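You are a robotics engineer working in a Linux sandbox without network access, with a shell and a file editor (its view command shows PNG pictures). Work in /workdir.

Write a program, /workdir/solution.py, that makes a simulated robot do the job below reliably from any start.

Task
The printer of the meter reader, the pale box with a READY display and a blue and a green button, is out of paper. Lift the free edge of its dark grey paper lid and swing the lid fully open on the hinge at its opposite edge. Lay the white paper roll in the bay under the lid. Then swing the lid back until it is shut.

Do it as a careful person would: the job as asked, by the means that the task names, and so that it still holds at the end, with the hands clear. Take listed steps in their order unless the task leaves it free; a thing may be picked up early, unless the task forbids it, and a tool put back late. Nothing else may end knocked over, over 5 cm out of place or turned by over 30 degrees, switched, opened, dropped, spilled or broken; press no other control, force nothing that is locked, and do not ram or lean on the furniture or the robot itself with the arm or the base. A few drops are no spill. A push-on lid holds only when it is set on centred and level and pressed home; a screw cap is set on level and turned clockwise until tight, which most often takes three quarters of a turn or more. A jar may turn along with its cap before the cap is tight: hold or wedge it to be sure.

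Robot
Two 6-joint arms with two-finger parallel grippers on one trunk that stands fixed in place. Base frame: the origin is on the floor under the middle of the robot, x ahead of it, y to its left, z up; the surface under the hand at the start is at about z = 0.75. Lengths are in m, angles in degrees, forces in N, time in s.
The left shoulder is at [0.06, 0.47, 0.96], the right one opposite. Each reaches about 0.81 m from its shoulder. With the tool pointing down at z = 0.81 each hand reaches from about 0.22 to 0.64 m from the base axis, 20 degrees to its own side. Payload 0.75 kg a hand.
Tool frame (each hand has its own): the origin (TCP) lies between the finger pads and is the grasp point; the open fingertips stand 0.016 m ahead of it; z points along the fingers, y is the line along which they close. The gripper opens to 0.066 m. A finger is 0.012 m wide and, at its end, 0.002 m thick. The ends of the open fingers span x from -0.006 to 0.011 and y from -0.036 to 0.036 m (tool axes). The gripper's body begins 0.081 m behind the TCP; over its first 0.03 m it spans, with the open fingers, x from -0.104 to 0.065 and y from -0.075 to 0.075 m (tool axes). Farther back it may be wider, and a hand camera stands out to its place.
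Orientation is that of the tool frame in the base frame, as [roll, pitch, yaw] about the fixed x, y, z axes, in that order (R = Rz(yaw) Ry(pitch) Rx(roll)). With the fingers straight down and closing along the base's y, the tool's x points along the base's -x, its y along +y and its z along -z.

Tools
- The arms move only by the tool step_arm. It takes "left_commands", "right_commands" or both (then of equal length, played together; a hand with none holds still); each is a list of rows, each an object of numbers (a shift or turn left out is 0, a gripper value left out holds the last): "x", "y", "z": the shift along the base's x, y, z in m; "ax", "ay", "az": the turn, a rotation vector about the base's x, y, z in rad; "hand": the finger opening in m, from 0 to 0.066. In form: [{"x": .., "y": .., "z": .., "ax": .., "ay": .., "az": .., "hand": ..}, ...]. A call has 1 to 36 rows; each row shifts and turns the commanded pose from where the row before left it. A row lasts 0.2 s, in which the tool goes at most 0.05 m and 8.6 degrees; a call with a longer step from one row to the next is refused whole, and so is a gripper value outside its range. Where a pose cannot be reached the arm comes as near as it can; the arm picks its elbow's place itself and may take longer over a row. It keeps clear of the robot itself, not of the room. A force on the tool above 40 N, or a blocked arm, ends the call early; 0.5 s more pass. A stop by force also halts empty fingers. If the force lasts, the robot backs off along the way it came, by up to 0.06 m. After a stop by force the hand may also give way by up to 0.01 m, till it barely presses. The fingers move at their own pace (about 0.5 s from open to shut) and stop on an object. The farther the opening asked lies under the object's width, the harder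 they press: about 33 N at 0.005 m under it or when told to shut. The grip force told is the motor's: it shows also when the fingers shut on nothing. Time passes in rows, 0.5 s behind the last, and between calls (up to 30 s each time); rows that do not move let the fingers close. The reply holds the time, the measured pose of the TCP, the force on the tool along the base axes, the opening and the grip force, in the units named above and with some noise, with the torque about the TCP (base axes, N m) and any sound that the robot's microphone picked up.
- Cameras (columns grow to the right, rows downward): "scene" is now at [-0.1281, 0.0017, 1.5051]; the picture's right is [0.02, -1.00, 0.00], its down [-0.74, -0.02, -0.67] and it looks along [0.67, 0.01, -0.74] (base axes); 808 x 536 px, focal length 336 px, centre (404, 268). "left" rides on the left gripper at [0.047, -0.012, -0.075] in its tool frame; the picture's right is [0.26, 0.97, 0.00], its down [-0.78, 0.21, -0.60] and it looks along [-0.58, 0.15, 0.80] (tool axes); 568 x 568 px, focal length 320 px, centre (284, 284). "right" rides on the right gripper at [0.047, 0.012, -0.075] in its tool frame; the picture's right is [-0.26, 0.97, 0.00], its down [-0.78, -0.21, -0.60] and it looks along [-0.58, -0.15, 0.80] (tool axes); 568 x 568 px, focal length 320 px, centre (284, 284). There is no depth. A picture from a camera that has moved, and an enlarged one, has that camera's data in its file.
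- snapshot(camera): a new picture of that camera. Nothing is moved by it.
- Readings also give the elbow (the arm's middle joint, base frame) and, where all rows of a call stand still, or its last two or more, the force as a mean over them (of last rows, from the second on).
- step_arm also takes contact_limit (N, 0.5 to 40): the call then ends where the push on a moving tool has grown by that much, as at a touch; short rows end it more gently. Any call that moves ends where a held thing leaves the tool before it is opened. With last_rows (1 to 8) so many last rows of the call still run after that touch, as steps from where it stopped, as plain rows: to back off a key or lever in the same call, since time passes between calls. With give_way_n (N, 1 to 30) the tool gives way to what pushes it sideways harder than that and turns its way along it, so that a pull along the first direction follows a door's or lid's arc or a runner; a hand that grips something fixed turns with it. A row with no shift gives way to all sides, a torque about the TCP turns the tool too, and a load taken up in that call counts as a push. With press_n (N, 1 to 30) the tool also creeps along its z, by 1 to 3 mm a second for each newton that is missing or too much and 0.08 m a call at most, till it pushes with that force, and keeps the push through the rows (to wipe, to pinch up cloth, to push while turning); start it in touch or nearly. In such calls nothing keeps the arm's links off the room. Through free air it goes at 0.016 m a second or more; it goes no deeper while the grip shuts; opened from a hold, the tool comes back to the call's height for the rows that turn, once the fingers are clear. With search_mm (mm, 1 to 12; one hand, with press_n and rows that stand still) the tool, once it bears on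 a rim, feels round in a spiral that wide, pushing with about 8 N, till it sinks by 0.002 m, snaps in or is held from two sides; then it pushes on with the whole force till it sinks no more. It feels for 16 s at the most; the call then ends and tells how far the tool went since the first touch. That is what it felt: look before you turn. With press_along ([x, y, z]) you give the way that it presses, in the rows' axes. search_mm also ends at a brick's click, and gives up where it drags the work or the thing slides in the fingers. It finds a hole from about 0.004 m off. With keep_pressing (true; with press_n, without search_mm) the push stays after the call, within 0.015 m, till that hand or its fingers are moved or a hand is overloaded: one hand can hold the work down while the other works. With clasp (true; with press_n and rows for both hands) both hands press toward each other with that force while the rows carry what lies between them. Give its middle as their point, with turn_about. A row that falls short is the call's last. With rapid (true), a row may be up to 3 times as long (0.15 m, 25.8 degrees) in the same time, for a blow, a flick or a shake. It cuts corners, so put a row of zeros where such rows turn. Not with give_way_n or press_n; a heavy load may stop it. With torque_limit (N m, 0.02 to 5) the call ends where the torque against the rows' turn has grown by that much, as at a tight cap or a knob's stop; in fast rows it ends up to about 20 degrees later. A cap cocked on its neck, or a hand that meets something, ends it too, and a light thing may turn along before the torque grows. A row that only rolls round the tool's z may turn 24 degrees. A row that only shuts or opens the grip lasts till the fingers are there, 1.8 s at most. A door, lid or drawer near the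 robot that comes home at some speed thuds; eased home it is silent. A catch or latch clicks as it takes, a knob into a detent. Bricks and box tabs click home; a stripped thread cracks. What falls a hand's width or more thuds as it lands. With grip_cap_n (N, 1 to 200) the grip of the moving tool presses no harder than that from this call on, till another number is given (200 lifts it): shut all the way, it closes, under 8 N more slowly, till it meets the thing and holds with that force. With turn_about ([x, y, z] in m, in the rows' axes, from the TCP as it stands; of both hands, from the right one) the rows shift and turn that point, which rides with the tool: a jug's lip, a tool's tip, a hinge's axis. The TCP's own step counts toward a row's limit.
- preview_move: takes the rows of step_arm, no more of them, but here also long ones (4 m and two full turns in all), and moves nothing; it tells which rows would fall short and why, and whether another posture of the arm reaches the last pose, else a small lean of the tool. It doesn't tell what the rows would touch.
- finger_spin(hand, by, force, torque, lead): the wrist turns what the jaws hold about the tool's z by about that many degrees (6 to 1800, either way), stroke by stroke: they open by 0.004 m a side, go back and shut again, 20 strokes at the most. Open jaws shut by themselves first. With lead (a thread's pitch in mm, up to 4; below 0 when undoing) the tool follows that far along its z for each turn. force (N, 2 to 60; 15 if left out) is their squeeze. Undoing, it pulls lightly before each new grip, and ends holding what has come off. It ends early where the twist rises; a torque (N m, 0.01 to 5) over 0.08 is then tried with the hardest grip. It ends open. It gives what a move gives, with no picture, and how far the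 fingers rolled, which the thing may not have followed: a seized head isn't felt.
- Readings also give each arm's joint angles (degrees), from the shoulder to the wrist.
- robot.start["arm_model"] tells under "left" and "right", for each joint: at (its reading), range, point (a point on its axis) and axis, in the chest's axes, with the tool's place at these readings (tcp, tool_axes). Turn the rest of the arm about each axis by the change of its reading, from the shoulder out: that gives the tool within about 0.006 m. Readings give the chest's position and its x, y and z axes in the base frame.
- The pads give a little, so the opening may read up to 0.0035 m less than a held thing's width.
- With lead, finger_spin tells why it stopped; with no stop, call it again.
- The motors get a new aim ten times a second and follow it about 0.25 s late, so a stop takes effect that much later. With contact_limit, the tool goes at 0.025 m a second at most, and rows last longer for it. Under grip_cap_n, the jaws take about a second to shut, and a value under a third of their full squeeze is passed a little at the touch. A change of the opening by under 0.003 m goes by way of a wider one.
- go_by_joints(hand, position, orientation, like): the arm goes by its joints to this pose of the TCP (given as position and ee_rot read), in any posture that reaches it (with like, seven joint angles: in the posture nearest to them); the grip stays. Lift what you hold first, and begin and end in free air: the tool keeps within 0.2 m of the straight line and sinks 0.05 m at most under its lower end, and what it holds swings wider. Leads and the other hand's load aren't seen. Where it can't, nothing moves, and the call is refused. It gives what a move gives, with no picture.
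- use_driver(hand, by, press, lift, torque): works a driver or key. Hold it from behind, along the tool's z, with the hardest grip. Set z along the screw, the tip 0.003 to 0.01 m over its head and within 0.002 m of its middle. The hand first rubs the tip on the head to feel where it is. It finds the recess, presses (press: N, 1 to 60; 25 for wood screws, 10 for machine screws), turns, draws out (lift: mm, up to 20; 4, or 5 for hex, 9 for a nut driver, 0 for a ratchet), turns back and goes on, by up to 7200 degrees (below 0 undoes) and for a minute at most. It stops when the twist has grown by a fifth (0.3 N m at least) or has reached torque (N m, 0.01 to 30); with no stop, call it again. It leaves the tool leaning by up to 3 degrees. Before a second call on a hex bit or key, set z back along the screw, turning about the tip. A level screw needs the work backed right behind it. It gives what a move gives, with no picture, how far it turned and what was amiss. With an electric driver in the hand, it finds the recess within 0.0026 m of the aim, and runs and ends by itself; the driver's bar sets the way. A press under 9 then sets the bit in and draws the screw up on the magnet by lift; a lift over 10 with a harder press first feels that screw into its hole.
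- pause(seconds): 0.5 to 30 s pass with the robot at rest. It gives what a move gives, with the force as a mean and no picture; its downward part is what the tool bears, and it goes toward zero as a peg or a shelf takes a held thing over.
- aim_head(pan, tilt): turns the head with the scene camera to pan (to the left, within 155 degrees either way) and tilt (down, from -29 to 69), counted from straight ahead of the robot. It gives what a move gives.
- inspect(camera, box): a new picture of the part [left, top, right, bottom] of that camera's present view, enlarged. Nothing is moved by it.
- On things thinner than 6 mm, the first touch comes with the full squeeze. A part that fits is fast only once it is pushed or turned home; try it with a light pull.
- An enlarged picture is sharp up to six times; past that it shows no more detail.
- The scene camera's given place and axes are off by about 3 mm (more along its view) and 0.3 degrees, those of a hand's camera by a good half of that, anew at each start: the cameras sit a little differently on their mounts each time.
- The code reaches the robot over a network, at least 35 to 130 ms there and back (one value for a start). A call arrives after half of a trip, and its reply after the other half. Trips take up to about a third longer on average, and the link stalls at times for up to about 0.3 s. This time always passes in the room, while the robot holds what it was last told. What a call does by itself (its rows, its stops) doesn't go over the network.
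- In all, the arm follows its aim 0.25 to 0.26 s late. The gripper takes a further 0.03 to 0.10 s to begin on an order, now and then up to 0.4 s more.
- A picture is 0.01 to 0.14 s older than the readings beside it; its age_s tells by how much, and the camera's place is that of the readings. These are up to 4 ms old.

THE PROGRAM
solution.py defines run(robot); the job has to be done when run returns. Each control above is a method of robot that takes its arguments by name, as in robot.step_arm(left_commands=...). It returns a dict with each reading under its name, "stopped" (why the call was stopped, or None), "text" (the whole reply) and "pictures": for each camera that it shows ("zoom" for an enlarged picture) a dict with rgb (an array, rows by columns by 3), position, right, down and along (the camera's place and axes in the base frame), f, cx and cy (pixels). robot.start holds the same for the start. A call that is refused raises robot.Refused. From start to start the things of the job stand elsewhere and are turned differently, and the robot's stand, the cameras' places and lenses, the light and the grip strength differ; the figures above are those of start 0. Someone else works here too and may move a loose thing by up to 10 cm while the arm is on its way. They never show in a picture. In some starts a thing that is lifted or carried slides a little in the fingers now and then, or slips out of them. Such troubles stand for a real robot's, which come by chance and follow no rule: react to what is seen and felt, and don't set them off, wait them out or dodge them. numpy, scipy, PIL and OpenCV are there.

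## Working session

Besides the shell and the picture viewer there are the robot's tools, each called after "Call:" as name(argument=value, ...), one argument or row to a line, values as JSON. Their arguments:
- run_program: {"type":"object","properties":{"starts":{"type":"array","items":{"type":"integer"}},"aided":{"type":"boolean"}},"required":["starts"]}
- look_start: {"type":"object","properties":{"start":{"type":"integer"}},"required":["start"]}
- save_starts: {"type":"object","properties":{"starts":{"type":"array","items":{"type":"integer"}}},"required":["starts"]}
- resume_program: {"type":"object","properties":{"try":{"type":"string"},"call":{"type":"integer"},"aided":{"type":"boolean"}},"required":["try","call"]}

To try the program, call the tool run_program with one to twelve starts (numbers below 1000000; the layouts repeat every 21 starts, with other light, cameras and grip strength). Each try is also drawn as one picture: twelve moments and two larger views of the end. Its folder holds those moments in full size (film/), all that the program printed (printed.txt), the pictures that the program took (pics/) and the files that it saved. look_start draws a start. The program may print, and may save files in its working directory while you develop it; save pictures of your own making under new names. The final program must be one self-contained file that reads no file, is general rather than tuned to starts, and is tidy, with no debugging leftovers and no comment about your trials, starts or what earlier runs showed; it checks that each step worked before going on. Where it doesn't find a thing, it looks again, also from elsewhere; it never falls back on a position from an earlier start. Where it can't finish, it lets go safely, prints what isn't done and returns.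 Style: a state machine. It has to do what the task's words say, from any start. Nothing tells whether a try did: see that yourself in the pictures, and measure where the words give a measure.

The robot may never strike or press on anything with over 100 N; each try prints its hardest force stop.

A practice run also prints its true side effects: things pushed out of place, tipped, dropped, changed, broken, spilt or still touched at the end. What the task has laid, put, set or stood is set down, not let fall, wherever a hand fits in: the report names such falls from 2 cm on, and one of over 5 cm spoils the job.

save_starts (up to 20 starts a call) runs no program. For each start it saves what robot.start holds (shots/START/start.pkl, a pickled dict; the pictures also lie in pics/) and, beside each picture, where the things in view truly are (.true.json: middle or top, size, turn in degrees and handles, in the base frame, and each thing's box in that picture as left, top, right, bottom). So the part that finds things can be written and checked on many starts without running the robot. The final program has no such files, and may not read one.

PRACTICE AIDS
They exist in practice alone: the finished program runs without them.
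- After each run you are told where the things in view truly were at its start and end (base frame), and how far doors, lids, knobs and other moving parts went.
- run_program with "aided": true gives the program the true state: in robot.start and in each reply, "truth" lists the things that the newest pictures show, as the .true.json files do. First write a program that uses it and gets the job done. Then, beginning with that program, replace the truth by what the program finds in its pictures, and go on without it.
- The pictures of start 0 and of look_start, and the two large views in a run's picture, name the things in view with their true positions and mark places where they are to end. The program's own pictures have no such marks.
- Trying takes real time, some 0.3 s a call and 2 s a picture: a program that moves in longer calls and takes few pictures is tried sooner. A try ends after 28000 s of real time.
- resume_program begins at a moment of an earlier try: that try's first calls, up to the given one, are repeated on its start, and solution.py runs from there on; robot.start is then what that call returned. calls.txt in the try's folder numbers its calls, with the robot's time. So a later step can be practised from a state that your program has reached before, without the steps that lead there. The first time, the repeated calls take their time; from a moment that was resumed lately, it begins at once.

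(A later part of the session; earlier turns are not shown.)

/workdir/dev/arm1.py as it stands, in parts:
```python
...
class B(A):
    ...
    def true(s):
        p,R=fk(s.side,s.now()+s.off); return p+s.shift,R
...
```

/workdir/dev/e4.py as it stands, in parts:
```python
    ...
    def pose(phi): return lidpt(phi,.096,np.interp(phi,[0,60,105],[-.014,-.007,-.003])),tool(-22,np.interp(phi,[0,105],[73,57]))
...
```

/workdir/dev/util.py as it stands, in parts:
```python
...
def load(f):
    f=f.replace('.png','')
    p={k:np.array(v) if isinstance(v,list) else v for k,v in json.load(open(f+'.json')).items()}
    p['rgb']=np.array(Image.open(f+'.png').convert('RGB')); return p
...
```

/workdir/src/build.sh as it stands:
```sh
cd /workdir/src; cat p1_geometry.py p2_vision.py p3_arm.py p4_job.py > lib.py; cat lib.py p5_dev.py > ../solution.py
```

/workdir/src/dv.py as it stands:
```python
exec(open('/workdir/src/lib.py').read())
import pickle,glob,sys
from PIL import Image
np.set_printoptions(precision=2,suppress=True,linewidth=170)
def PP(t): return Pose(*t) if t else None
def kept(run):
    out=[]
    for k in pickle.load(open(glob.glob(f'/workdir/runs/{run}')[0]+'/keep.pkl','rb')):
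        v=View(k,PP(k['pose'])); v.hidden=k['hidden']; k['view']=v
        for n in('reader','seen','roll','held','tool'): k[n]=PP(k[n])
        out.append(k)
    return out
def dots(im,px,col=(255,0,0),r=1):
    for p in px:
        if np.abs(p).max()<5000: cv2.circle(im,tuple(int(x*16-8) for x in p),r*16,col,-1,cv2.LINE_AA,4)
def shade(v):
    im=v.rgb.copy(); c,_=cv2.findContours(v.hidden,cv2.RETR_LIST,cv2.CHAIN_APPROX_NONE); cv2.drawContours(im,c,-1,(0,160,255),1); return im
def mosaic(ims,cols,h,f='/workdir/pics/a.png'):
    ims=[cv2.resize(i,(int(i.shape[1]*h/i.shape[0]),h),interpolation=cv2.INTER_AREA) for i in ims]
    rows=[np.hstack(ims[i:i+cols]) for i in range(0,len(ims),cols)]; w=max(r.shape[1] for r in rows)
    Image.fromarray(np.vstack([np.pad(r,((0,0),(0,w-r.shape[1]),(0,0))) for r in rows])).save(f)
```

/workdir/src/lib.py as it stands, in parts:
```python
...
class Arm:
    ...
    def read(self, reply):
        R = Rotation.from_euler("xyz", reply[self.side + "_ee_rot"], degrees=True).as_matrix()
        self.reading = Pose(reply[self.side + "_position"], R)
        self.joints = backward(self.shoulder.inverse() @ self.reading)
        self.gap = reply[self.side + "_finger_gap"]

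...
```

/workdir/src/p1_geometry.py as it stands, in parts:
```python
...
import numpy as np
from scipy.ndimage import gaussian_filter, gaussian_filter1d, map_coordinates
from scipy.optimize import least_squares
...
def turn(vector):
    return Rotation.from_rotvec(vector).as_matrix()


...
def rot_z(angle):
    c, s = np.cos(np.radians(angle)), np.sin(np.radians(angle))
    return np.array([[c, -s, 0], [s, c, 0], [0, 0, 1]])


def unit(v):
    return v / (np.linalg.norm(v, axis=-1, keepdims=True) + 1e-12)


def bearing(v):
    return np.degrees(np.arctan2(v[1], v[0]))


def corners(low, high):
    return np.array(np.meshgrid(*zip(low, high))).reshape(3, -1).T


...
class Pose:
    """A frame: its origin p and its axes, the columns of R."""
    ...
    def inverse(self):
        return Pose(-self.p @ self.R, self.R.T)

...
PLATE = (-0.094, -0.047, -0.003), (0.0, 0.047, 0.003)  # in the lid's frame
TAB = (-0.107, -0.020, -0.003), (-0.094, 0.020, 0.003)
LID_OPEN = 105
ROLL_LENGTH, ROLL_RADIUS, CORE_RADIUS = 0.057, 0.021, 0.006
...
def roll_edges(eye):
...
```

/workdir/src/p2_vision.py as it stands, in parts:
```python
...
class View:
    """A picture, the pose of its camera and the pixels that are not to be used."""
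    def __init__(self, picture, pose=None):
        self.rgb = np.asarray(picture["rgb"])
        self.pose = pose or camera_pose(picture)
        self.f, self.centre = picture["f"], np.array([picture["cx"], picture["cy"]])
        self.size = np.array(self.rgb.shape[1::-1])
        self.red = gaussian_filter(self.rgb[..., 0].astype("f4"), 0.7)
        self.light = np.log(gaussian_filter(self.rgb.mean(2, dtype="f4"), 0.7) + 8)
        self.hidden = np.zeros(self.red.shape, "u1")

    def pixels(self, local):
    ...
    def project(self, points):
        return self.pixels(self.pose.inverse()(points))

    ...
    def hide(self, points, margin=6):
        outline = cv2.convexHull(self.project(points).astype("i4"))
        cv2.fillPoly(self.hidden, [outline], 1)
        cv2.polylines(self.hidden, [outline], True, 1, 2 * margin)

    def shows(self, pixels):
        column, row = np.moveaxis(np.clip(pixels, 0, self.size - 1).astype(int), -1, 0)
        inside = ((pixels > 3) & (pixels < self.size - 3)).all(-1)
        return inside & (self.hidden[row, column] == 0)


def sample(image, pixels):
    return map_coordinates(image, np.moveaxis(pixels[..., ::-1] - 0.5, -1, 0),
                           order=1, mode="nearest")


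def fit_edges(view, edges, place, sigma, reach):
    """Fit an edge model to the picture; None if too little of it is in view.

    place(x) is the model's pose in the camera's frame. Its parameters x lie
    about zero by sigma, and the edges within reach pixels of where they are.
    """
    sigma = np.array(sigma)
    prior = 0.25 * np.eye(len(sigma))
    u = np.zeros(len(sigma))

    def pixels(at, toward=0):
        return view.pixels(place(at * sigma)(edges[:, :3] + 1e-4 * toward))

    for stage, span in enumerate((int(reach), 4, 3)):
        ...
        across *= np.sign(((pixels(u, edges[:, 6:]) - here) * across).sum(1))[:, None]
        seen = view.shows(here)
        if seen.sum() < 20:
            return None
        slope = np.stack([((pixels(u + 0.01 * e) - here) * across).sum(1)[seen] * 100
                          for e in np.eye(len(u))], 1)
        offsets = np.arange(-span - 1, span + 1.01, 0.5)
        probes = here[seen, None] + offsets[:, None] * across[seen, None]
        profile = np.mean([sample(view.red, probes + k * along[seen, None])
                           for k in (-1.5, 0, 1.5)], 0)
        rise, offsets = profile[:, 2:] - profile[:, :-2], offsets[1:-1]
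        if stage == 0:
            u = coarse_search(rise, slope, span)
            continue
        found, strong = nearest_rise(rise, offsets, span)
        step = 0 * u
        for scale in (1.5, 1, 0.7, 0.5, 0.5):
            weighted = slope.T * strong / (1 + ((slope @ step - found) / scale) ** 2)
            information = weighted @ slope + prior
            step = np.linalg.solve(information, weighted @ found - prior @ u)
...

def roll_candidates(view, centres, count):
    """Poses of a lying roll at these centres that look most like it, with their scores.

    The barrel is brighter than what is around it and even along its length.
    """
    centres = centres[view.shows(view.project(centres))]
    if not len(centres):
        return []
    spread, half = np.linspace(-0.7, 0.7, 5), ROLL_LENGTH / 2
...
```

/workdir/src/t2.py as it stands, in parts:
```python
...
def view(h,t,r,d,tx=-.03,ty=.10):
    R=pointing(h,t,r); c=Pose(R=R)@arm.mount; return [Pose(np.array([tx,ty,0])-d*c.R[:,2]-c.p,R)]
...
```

View /workdir/pics/a.png

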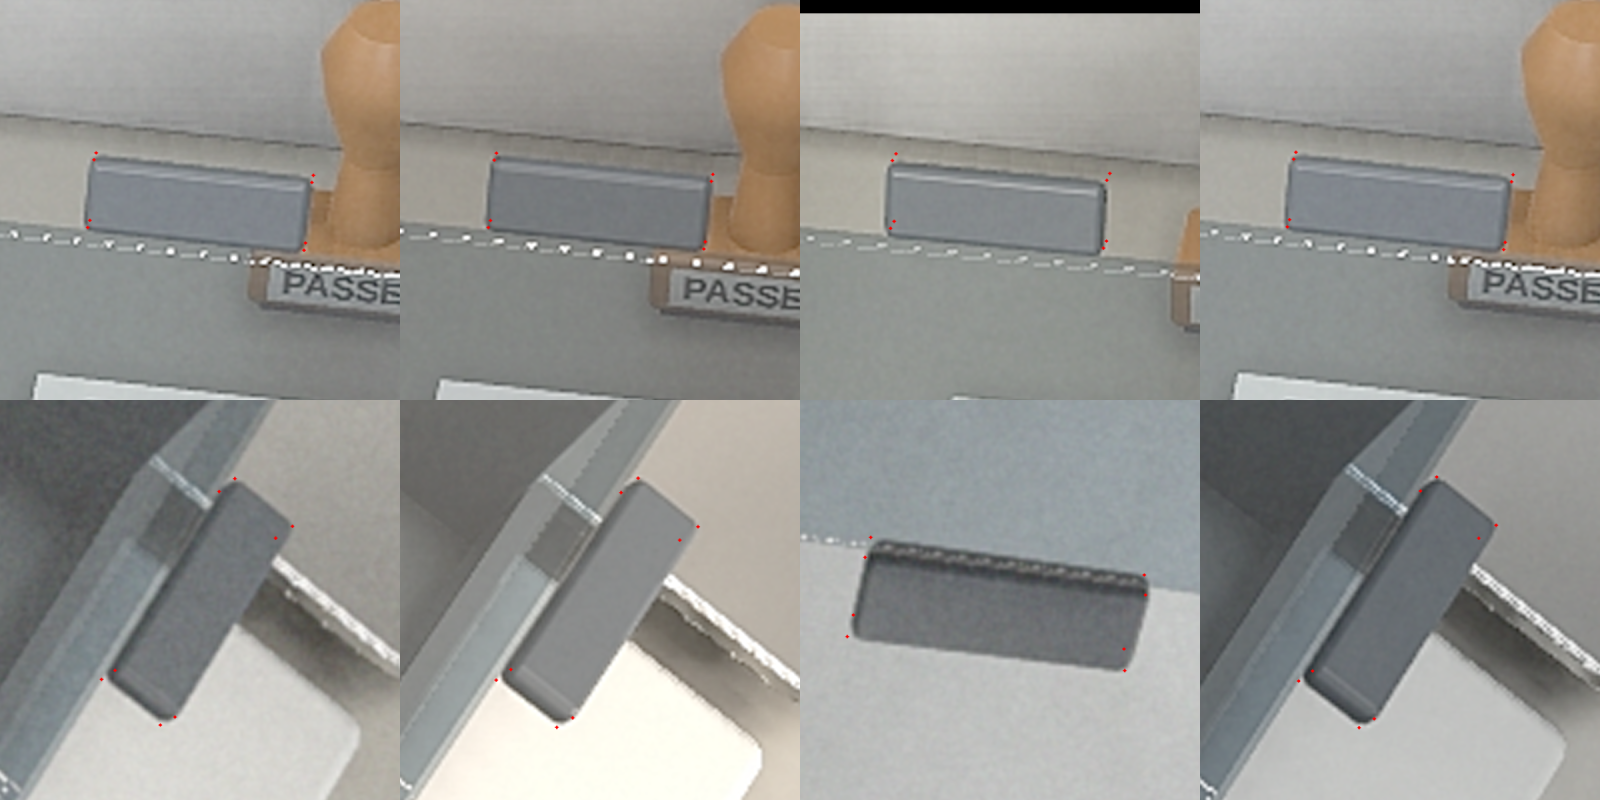

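```bash
cd /workdir/src; python3 - <<'E'
import re
s=open('p2_vision.py').read()
s=s.replace('''        self.red = gaussian_filter(self.rgb[..., 0].astype("f4"), 0.7)
        self.light = np.log(gaussian_filter(self.rgb.mean(2, dtype="f4"), 0.7) + 8)
        self.hidden = np.zeros(self.red.shape, "u1")
''','''        self.colour = cv2.GaussianBlur(self.rgb.astype("f4"), (0, 0), 0.7)
        self.light = np.log(self.colour.mean(2) + 8)
        self.hidden = np.zeros(self.light.shape, "u1")
''')
s=s.replace('''def fit_edges(view, edges, place, sigma, reach):
    """Fit an edge model to the picture; None if too little of it is in view.

    place(x) is the model's pose in the camera's frame. Its parameters x lie
    about zero by sigma, and the edges within reach pixels of where they are.
    """''','''def fit_edges(view, edges, place, sigma, reach, signed=True):
    """Fit an edge model to the picture; None if too little of it is in view.

    place(x) is the model's pose in the camera's frame. Its parameters x lie
    about zero by sigma, and the edges within reach pixels of where they are.
    Unless signed, any change of colour counts, whichever side is the brighter.
    """''')
s=s.replace('''        profile = np.mean([sample(view.red, probes + k * along[seen, None])
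                           for k in (-1.5, 0, 1.5)], 0)
        rise, offsets = profile[:, 2:] - profile[:, :-2], offsets[1:-1]
''','''        probes = np.array([probes + k * along[seen, None] for k in (-1.5, 0, 1.5)])
        profile = np.array([sample(view.colour[..., k], probes).mean(0)
                            for k in range(1 if signed else 3)])
        rise, offsets = profile[..., 2:] - profile[..., :-2], offsets[1:-1]
        rise = rise[0] if signed else np.sqrt((rise ** 2).mean(0))
''')
i=s.index('def roll_candidates')
s=s[:i]+'''def edge_maps(view, reach):
    """For each of 12 directions, how clear an edge that runs so lies within reach pixels."""
    sharp = view.colour - cv2.GaussianBlur(view.colour, (0, 0), 3)
    gx, gy = (cv2.Sobel(sharp, -1, dx, 1 - dx, scale=1 / 8) for dx in (1, 0))
    square, diagonal = (cv2.GaussianBlur(a.mean(2), (0, 0), 1.5)
                        for a in (gy * gy - gx * gx, -2 * gx * gy))
    disc = cv2.getStructuringElement(cv2.MORPH_ELLIPSE, (2 * reach + 1,) * 2)
    strength = np.tanh(np.hypot(square, diagonal) / 1.5) * (view.hidden == 0)
    phase = np.arctan2(diagonal, square)
    return np.array([cv2.dilate(strength * np.clip(2 * np.cos(phase - a) - 1, 0, 1), disc)
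                     for a in np.arange(12, dtype="f4") * np.pi / 6]), strength


def roll_candidates(view, centres, count):
    """Poses of a lying roll at these centres that look most like it, with their scores.

    It has an outline all round, and its barrel is pale and plain.
    """
    local = view.pose.inverse()(centres)
    pixels = view.pixels(local)
    inside = (local[:, 2] > 0.06) & ((pixels > 0) & (pixels < view.size)).all(1)
    centres = centres[inside]
    if not len(centres):
        return []
    maps, strength = edge_maps(view, int(0.003 * view.f / np.median(local[inside, 2])))
    spread, half = np.linspace(-0.85, 0.85, 7), ROLL_LENGTH / 2
    arc = ROLL_RADIUS * np.c_[np.sin(1.5 * spread), np.cos(1.5 * spread)]
    lines = [np.c_[half * spread, side * ROLL_RADIUS + 0 * spread, 0 * spread] for side in (-1, 1)]
    lines += [np.c_[side * half + 0 * spread, arc] for side in (-1, 1)]
    lines += [np.c_[0.8 * half * spread, np.tile(0.9 * point, (7, 1))] for point in arc[[2, 3, 4]]]
    yaws = np.arange(0, 180, 12)
    scores = []
    for yaw in yaws:
        axis = rot_z(yaw) @ X
        across = unit(np.cross(view.pose.p - centres, axis))
        axes = np.stack([0 * across + axis, across, np.cross(axis, across)], 1)
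        pixels = view.project(centres[:, None, None] + np.array(lines) @ axes[:, None])
        shown = view.shows(pixels)
        column, row = np.moveaxis(np.clip(pixels, 0, view.size - 1).astype(int), -1, 0)
        run = np.gradient(pixels[:, :4], axis=2)
        direction = np.rint(np.arctan2(run[..., 1], run[..., 0]) * 12 / np.pi).astype(int) % 12
        outline = np.where(shown[:, :4], maps[direction, row[:, :4], column[:, :4]], 0.45).mean(2)
        pale = np.clip((view.colour[row[:, 4:], column[:, 4:]].min(-1) - 70) / 70, 0, 1)
        plain = pale * (1 - 0.6 * strength[row[:, 4:], column[:, 4:]])
        barrel = np.where(shown[:, 4:], plain, 0.6).mean((1, 2))
        scores.append((0.7 * outline.mean(1) + 0.3 * outline.min(1)) * barrel)
    scores, found = np.array(scores), []
    for _ in range(count):
        i, k = np.unravel_index(scores.argmax(), scores.shape)
        found.append((scores[i, k], Pose(centres[k], rot_z(yaws[i]))))
        scores[:, np.linalg.norm(centres - centres[k], axis=1) < 0.02] = 0
    return found


def fit_roll(view, guess, sigma):
    """The pose of the roll near a guess, which is off by sigma along and about its axes."""
    to_camera = view.pose.inverse()
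    for scale in (1, 0.5):
        reach = 4 + 2.5 * scale * max(sigma[:2]) * view.f / to_camera(guess.p)[2]
        fit = fit_edges(view, roll_edges(guess.inverse()(view.pose.p)),
                        lambda x: to_camera @ guess @ Pose(x[:3], turn(np.r_[0, x[3:]])),
                        scale * np.array(sigma), reach, signed=False)
        if fit is None:
            return None
        guess = view.pose @ fit.pose
    return fit._replace(pose=guess)
'''
open('p2_vision.py','w').write(s)
s=open('p1_geometry.py').read()
s=s.replace('TAB = (-0.107, -0.020, -0.003), (-0.094, 0.020, 0.003)','TAB = (-0.1063, -0.0194, -0.0026), (-0.094, 0.0194, 0.0011)')
s=s.replace('from scipy.ndimage import gaussian_filter, gaussian_filter1d','from scipy.ndimage import gaussian_filter1d')
open('p1_geometry.py','w').write(s)
E
sh build.sh; cat t1.py; cat > t1.py <<'E'
from dv import *
import json,time
def grid(x0,x1,y0,y1,z,s): 
    x,y=np.meshgrid(np.arange(x0,x1,s),np.arange(y0,y1,s)); return np.c_[x.ravel(),y.ravel(),0*x.ravel()+z]
for n in range(40):
    st=pickle.load(open(f'/workdir/shots/{n}/start.pkl','rb')); v=View(st['pictures']['scene'])
    T={t['name']:t for t in json.load(open(glob.glob(f'/workdir/shots/{n}/pics/*scene*.true.json')[0]))['things']}; t=T['printer paper roll']
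    v.hide(corners((.0,-.7,.835),(.18,.7,.835)),1); t0=time.time()
    C=roll_candidates(v,grid(.19,.6,-.3,.45,.771,.005),3)
    print(n,*['%.2f%s'%(s,'*%d'%((bearing(p.R[:,0])-t['yaw']+90)%180-90) if np.linalg.norm(p.p-t['centre'])<.02 else '') for s,p in C],end=' | ')
print(time.time()-t0)
ims=[]
for r in ['009_start0','009_start4']:
    for k in kept(r):
        if k['name'] in('roll','rollzoom'):
            t=k['truth']['printer paper roll']; c=np.array(t['centre']); v=k['view']
            C=roll_candidates(v,grid(c[0]-.122,c[0]+.12,c[1]-.121,c[1]+.12,.771,.005),3)
            im=shade(v)
            for s,p in C:
                f=fit_roll(v,p,[.003,.003,.004,.01,.1]); print(r,k['name'],round(s,2),(p.p-c)*1e3,f and ((f.pose.p-c)*1e3,round((bearing(f.pose.R[:,0])-t['yaw']+90)%180-90,1),int(f.count),round(f.share,2)))
                if f: dots(im,v.project(f.pose(roll_edges(f.pose.inverse()(v.pose.p))[:,:3])),(255,0,0) if s==C[0][0] else (0,0,255))
            ims.append(im)
mosaic(ims,3,450)
E
python3 t1.py
```

```text
exec(open('p1_geometry.py').read()+open('p2_vision.py').read())
import pickle,json,glob,time
np.set_printoptions(precision=3,suppress=True,linewidth=170)
g=np.array(np.meshgrid(np.arange(.17,.75,.006),np.arange(-.5,.7,.006),[.771])).reshape(3,-1).T
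for st in range(40):
    o=pickle.load(open(f'../shots/{st}/start.pkl','rb')); v=View(o['pictures']['scene'])
    T={t['name']:t for f in glob.glob(f'../shots/{st}/pics/*scene.true.json') for t in json.load(open(f))['things']}
    v.hide(corners((0,-.6,.835),(.18,.6,.835)),3)
    t=time.time(); C=roll_candidates(v,g,3); t=time.time()-t
    c=np.array(T['printer paper roll']['centre'])
    print(st,'%.1fs'%t,[(round(float(s),2),int(np.linalg.norm(p.p-c)*1e3)) for s,p in C],int((bearing(C[0][1].R[:,0])-T['printer paper roll']['yaw']+90)%180-90),end='\n' if st%2 else '   |  ')
0 0.43*0 0.31 0.31 | 1 0.32*-2 0.32 0.31 | 2 0.45 0.39 0.39 | 3 0.41*3 0.37 0.34 | 4 0.39 0.37*6 0.35 | 5 0.45 0.41*-1 0.32 | 6 0.58 0.41 0.36 | 7 0.42*5 0.41 0.34 | 8 0.31*3 0.30 0.30 | 9 0.37*-2 0.37 0.32 | 10 0.33 0.32*-3 0.30 | 11 0.39*-4 0.34 0.33 | 12 0.43*0 0.31 0.30 | 13 0.32*2 0.31 0.31 | 14 0.45 0.35 0.35 | 15 0.36*-3 0.32 0.32 | 16 0.42*5 0.32 0.29 | 17 0.41*-2 0.31 0.31 | 18 0.47*2 0.33 0.31 | 19 0.41*-2 0.36 0.34 | 20 0.49 0.42 0.37 | 21 0.47*1 0.31 0.30 | 22 0.33*-2 0.31 0.31 | 23 0.45*-5 0.37 0.36 | 24 0.45*3 0.35 0.34 | 25 0.38*6 0.36 0.33 | 26 0.42*-1 0.38 0.36 | 27 0.38*2 0.32 0.32 | 28 0.41*5 0.37 0.37 | 29 0.34 0.32 0.32 | 30 0.44*-2 0.31 0.30 | 31 0.45*-3 0.42 0.38 | 32 0.38*8 0.33 0.31 | 33 0.39*0 0.34 0.32 | 34 0.38 0.32 0.32 | 35 0.38 0.36 0.33 | 36 0.35 0.35*9 0.34 | 37 0.32*5 0.31 0.31 | 38 0.47*-2 0.36 0.34 | 39 0.50*2 0.36 0.34 | 1.1198632717132568
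009_start0 rollzoom 0.92 [-2. -1.  0.] (array([-0.65, -3.08, -0.84]), np.float64(-0.4), 74, np.float64(0.84))
009_start0 rollzoom 0.34 [-47. -96.   0.] (array([-45.59, -96.69,   0.86]), np.float64(41.8), 22, np.float64(0.34))
009_start0 rollzoom 0.32 [-42. 109.   0.] (array([-44.06, 110.89,  -1.34]), np.float64(42.0), 20, np.float64(0.36))
009_start0 roll 0.76 [-2. -1.  0.] (array([-5.83, -2.47, -4.8 ]), np.float64(-0.8), 72, np.float64(0.95))
009_start0 roll 0.52 [-27.  39.   0.] (array([-25.64,  33.55,  -0.6 ]), np.float64(-20.8), 15, np.float64(0.2))
009_start0 roll 0.46 [-22.  -6.   0.] (array([-17.47,   0.6 ,  14.89]), np.float64(87.9), 22, np.float64(0.29))
009_start0 roll 0.8 [-2. -1.  0.] (array([-5.88, -2.3 , -4.48]), np.float64(-0.8), 71, np.float64(0.93))
009_start0 roll 0.53 [-22. -11.   0.] (array([-19.85,  -4.86,   2.79]), np.float64(87.8), 25, np.float64(0.33))
009_start0 roll 0.51 [ 13. -36.   0.] (array([ 18.39, -37.65,  -0.07]), np.float64(-0.9), 19, np.float64(0.3))
009_start4 rollzoom 0.86 [ 3. -6.  0.] (array([ 3.59, -4.15,  0.85]), np.float64(0.1), 76, np.float64(0.86))
009_start4 rollzoom 0.35 [ 23. -11.   0.] (array([23.87, -7.65, -5.35]), np.float64(57.0), 12, np.float64(0.16))
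009_start4 rollzoom 0.35 [ 8. 14.  0.] (array([10.  , 11.99, -4.65]), np.float64(-48.2), 13, np.float64(0.15))
009_start4 roll 0.83 [ 8. -1.  0.] (array([10.35,  1.48,  3.32]), np.float64(0.2), 74, np.float64(0.97))
009_start4 roll 0.39 [-122.   79.    0.] (array([-120.72,   80.34,    6.32]), np.float64(71.8), 22, np.float64(0.59))
009_start4 roll 0.38 [-122.   59.    0.] (array([-120.13,   64.18,    7.07]), np.float64(71.8), 21, np.float64(0.57))
009_start4 roll 0.82 [8. 4. 0.] (array([10.46,  1.99,  3.73]), np.float64(0.1), 73, np.float64(0.96))
009_start4 roll 0.35 [-22.  -6.   0.] (array([-27.62, -10.44,   3.62]), np.float64(-0.0), 15, np.float64(0.27))
009_start4 roll 0.33 [-27.  94.   0.] (array([-26.98,  94.02,   0.03]), np.float64(78.0), 0, np.float64(0.0))
```

View /workdir/pics/a.png

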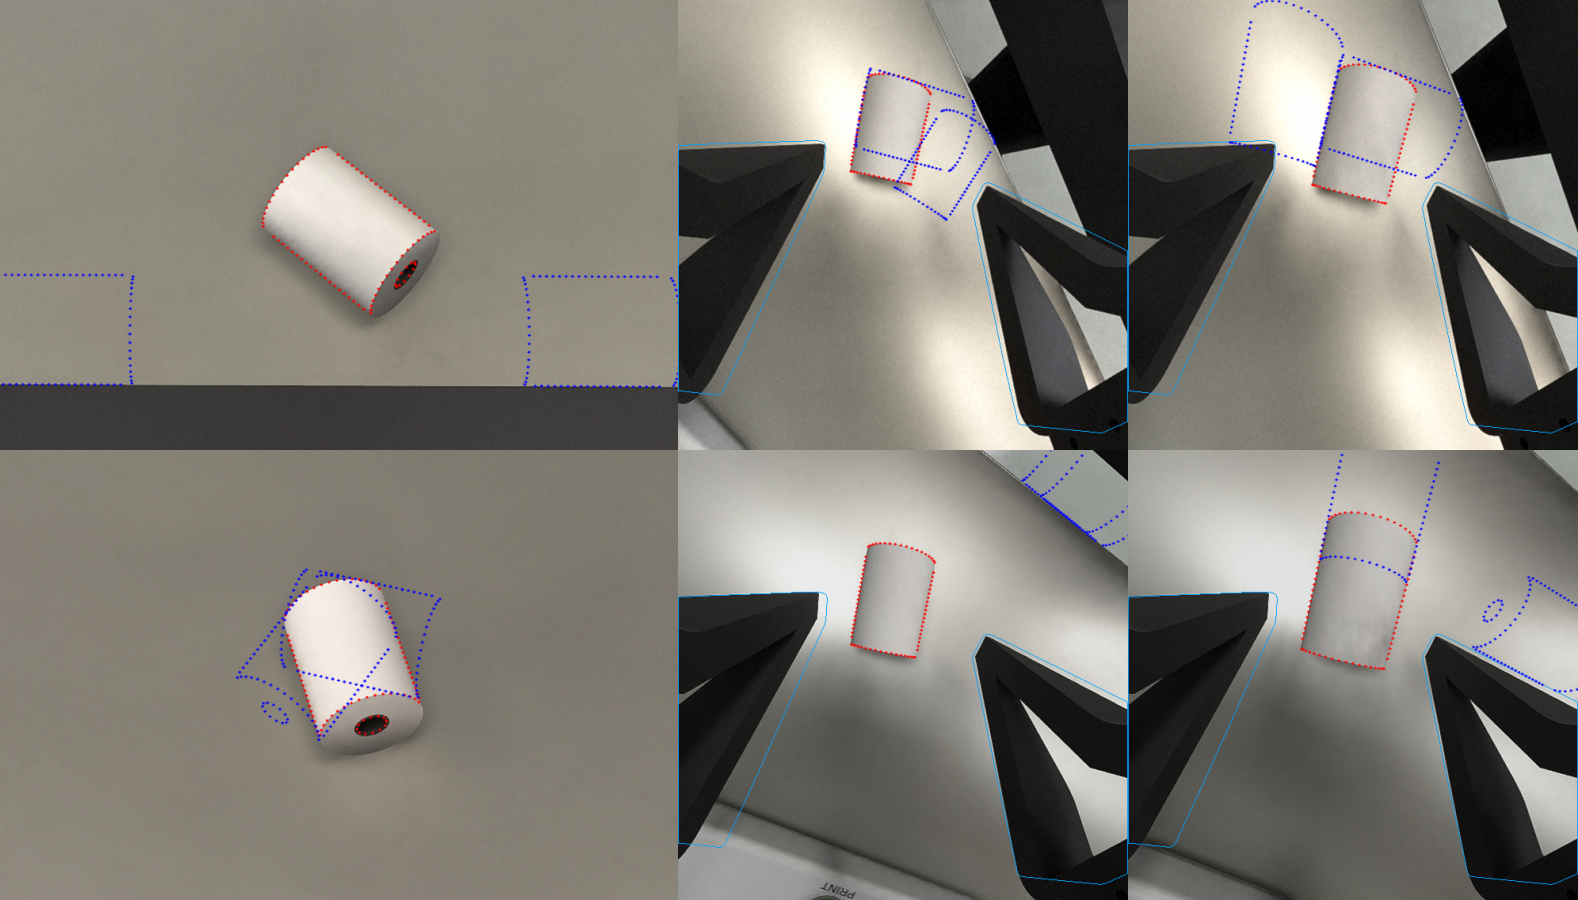

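```bash
cd /workdir/src; cat > t6.py <<'E'
from dv import *
ims=[]
V=[k['view'] for k in kept('009_start0') if k['name'] in('roll','rollzoom')][:2]
for n in (0,13): V.append(View(pickle.load(open(f'/workdir/shots/{n}/start.pkl','rb'))['pictures']['scene']))
for v in V:
    im=(255*(v.rgb/255)**.6).astype('u1')
    for (x,z),c in (((.18,.835),(255,0,0)),((.16,.88),(0,255,0)),((.2,.79),(0,0,255))):
        dots(im,v.project(np.linspace((x,-.7,z),(x,.7,z),71)),c)
    ims.append(im)
mosaic(ims,2,500)
E
python3 t6.py
```

```text
(no output)
```

View /workdir/pics/a.png

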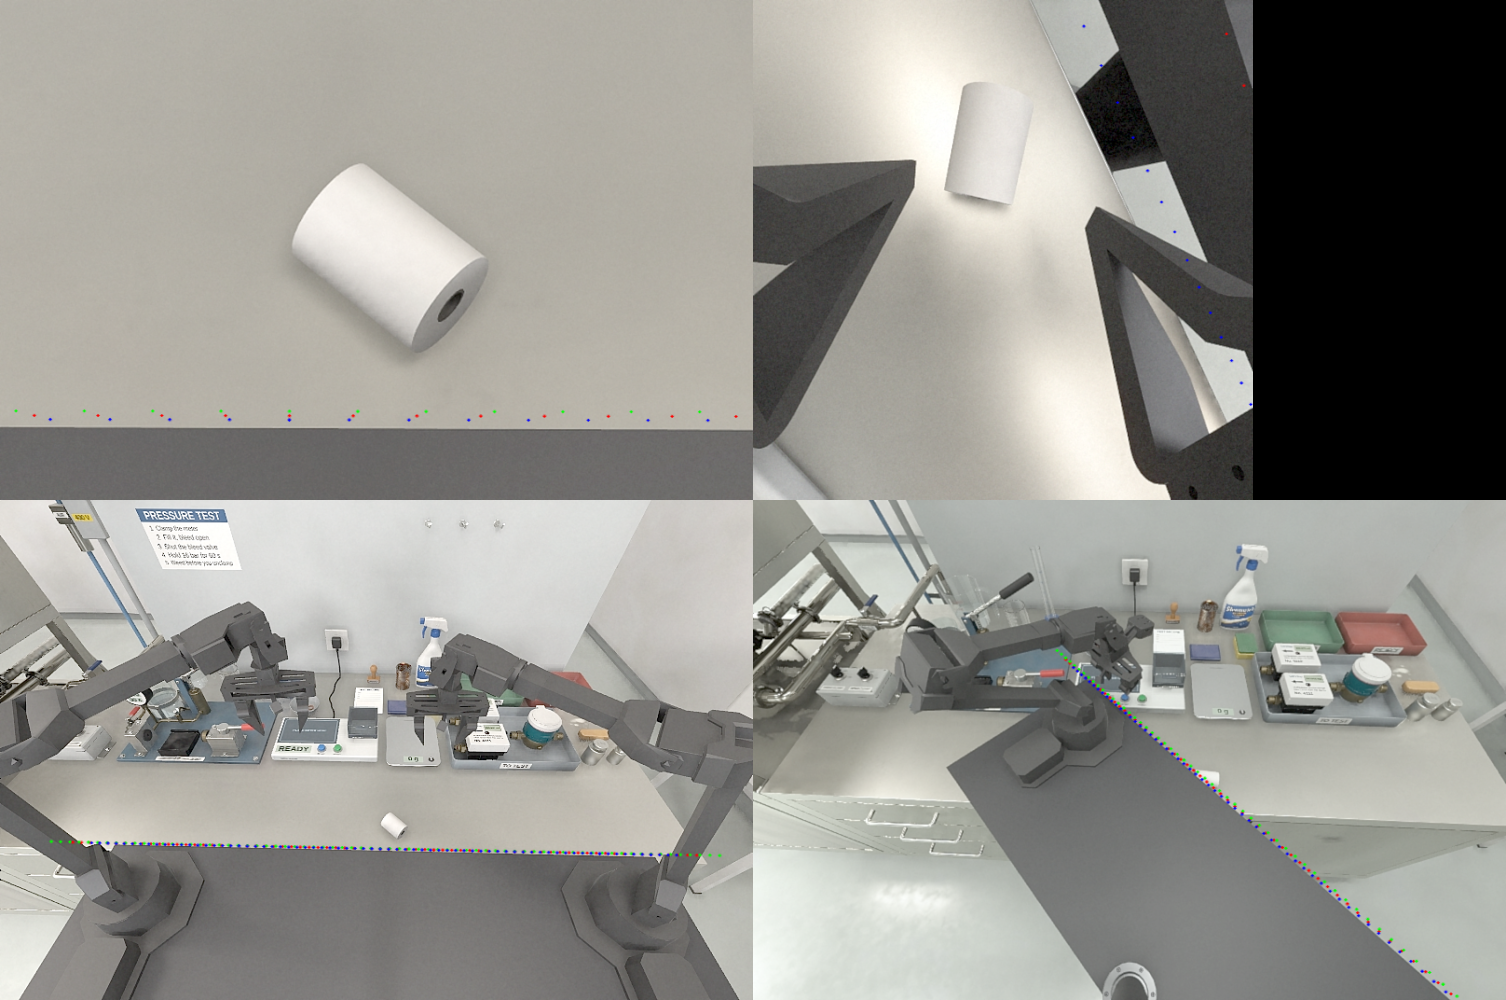

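```bash
cd /workdir; for i in 0 1 2 3 4; do echo start $i; cat runs/010_start$i/printed.txt; echo; done
```

```text
start 0
a3 62 | 33 28 4! 29 | 32 27 9! 14 |
a3 52 | 32 33 34 15 | 36 32 34 18 |
a3 44 !| 34 39 30 15 | 32 38 9 12 |
a3 36 | 35 33! 28 11 | 33 30! 9 15 |
a3 28 !| 35 33! 36 30! | 32 37 26! 17 |

start 1
a3 62 | 22 24 28 15 | 36 26 12! 17 |
a3 52 | 25 29 18 7 | 32 25 28 8 |
a3 44 | 25 34 12 7 | 26 26 23 8 |
a3 36 | 31 36 8 7 | 24 26 9 22 |
a3 28 | 26 34 10 8 | 7 35 10 6 |

start 2
a3 62 | 26 23 5! 25 | 25 25 16! 24 |
a3 52 | 21 28 14 5 | 26 29 28 9 |
a3 44 | 28 32 29 12 | 24 29 8 12 |
a3 36 | 31 39 17 9 | 31 35 8 9 |
a3 28 | 13 29 19 8 | 14 34 8 8 |

start 3
a3 62 | 26 21 29 13 | 6! 24 15! 24 |
a3 52 | 29 30 35 27 | 32 33 21! 9 |
a3 44 | 29 35 12 7 | 23 31 26 9 |
a3 36 | 31 38 5 8 | 32 37 4 9 |
a3 28 | 30 39 6 10 | 5 36 7 10 |

start 4
a3 62 | 27 29 8! 9 | 24 28 3! 26 |
a3 52 | 32 32 33 28 | 20! 32 12! 23 |
a3 44 | 32 37 15 5 | 33 35 30 9 |
a3 36 | 27 39 26! 6! | 33 39 3! 10 |
a3 28 | 21 18 7 20 | 9 25 13 19 |
```

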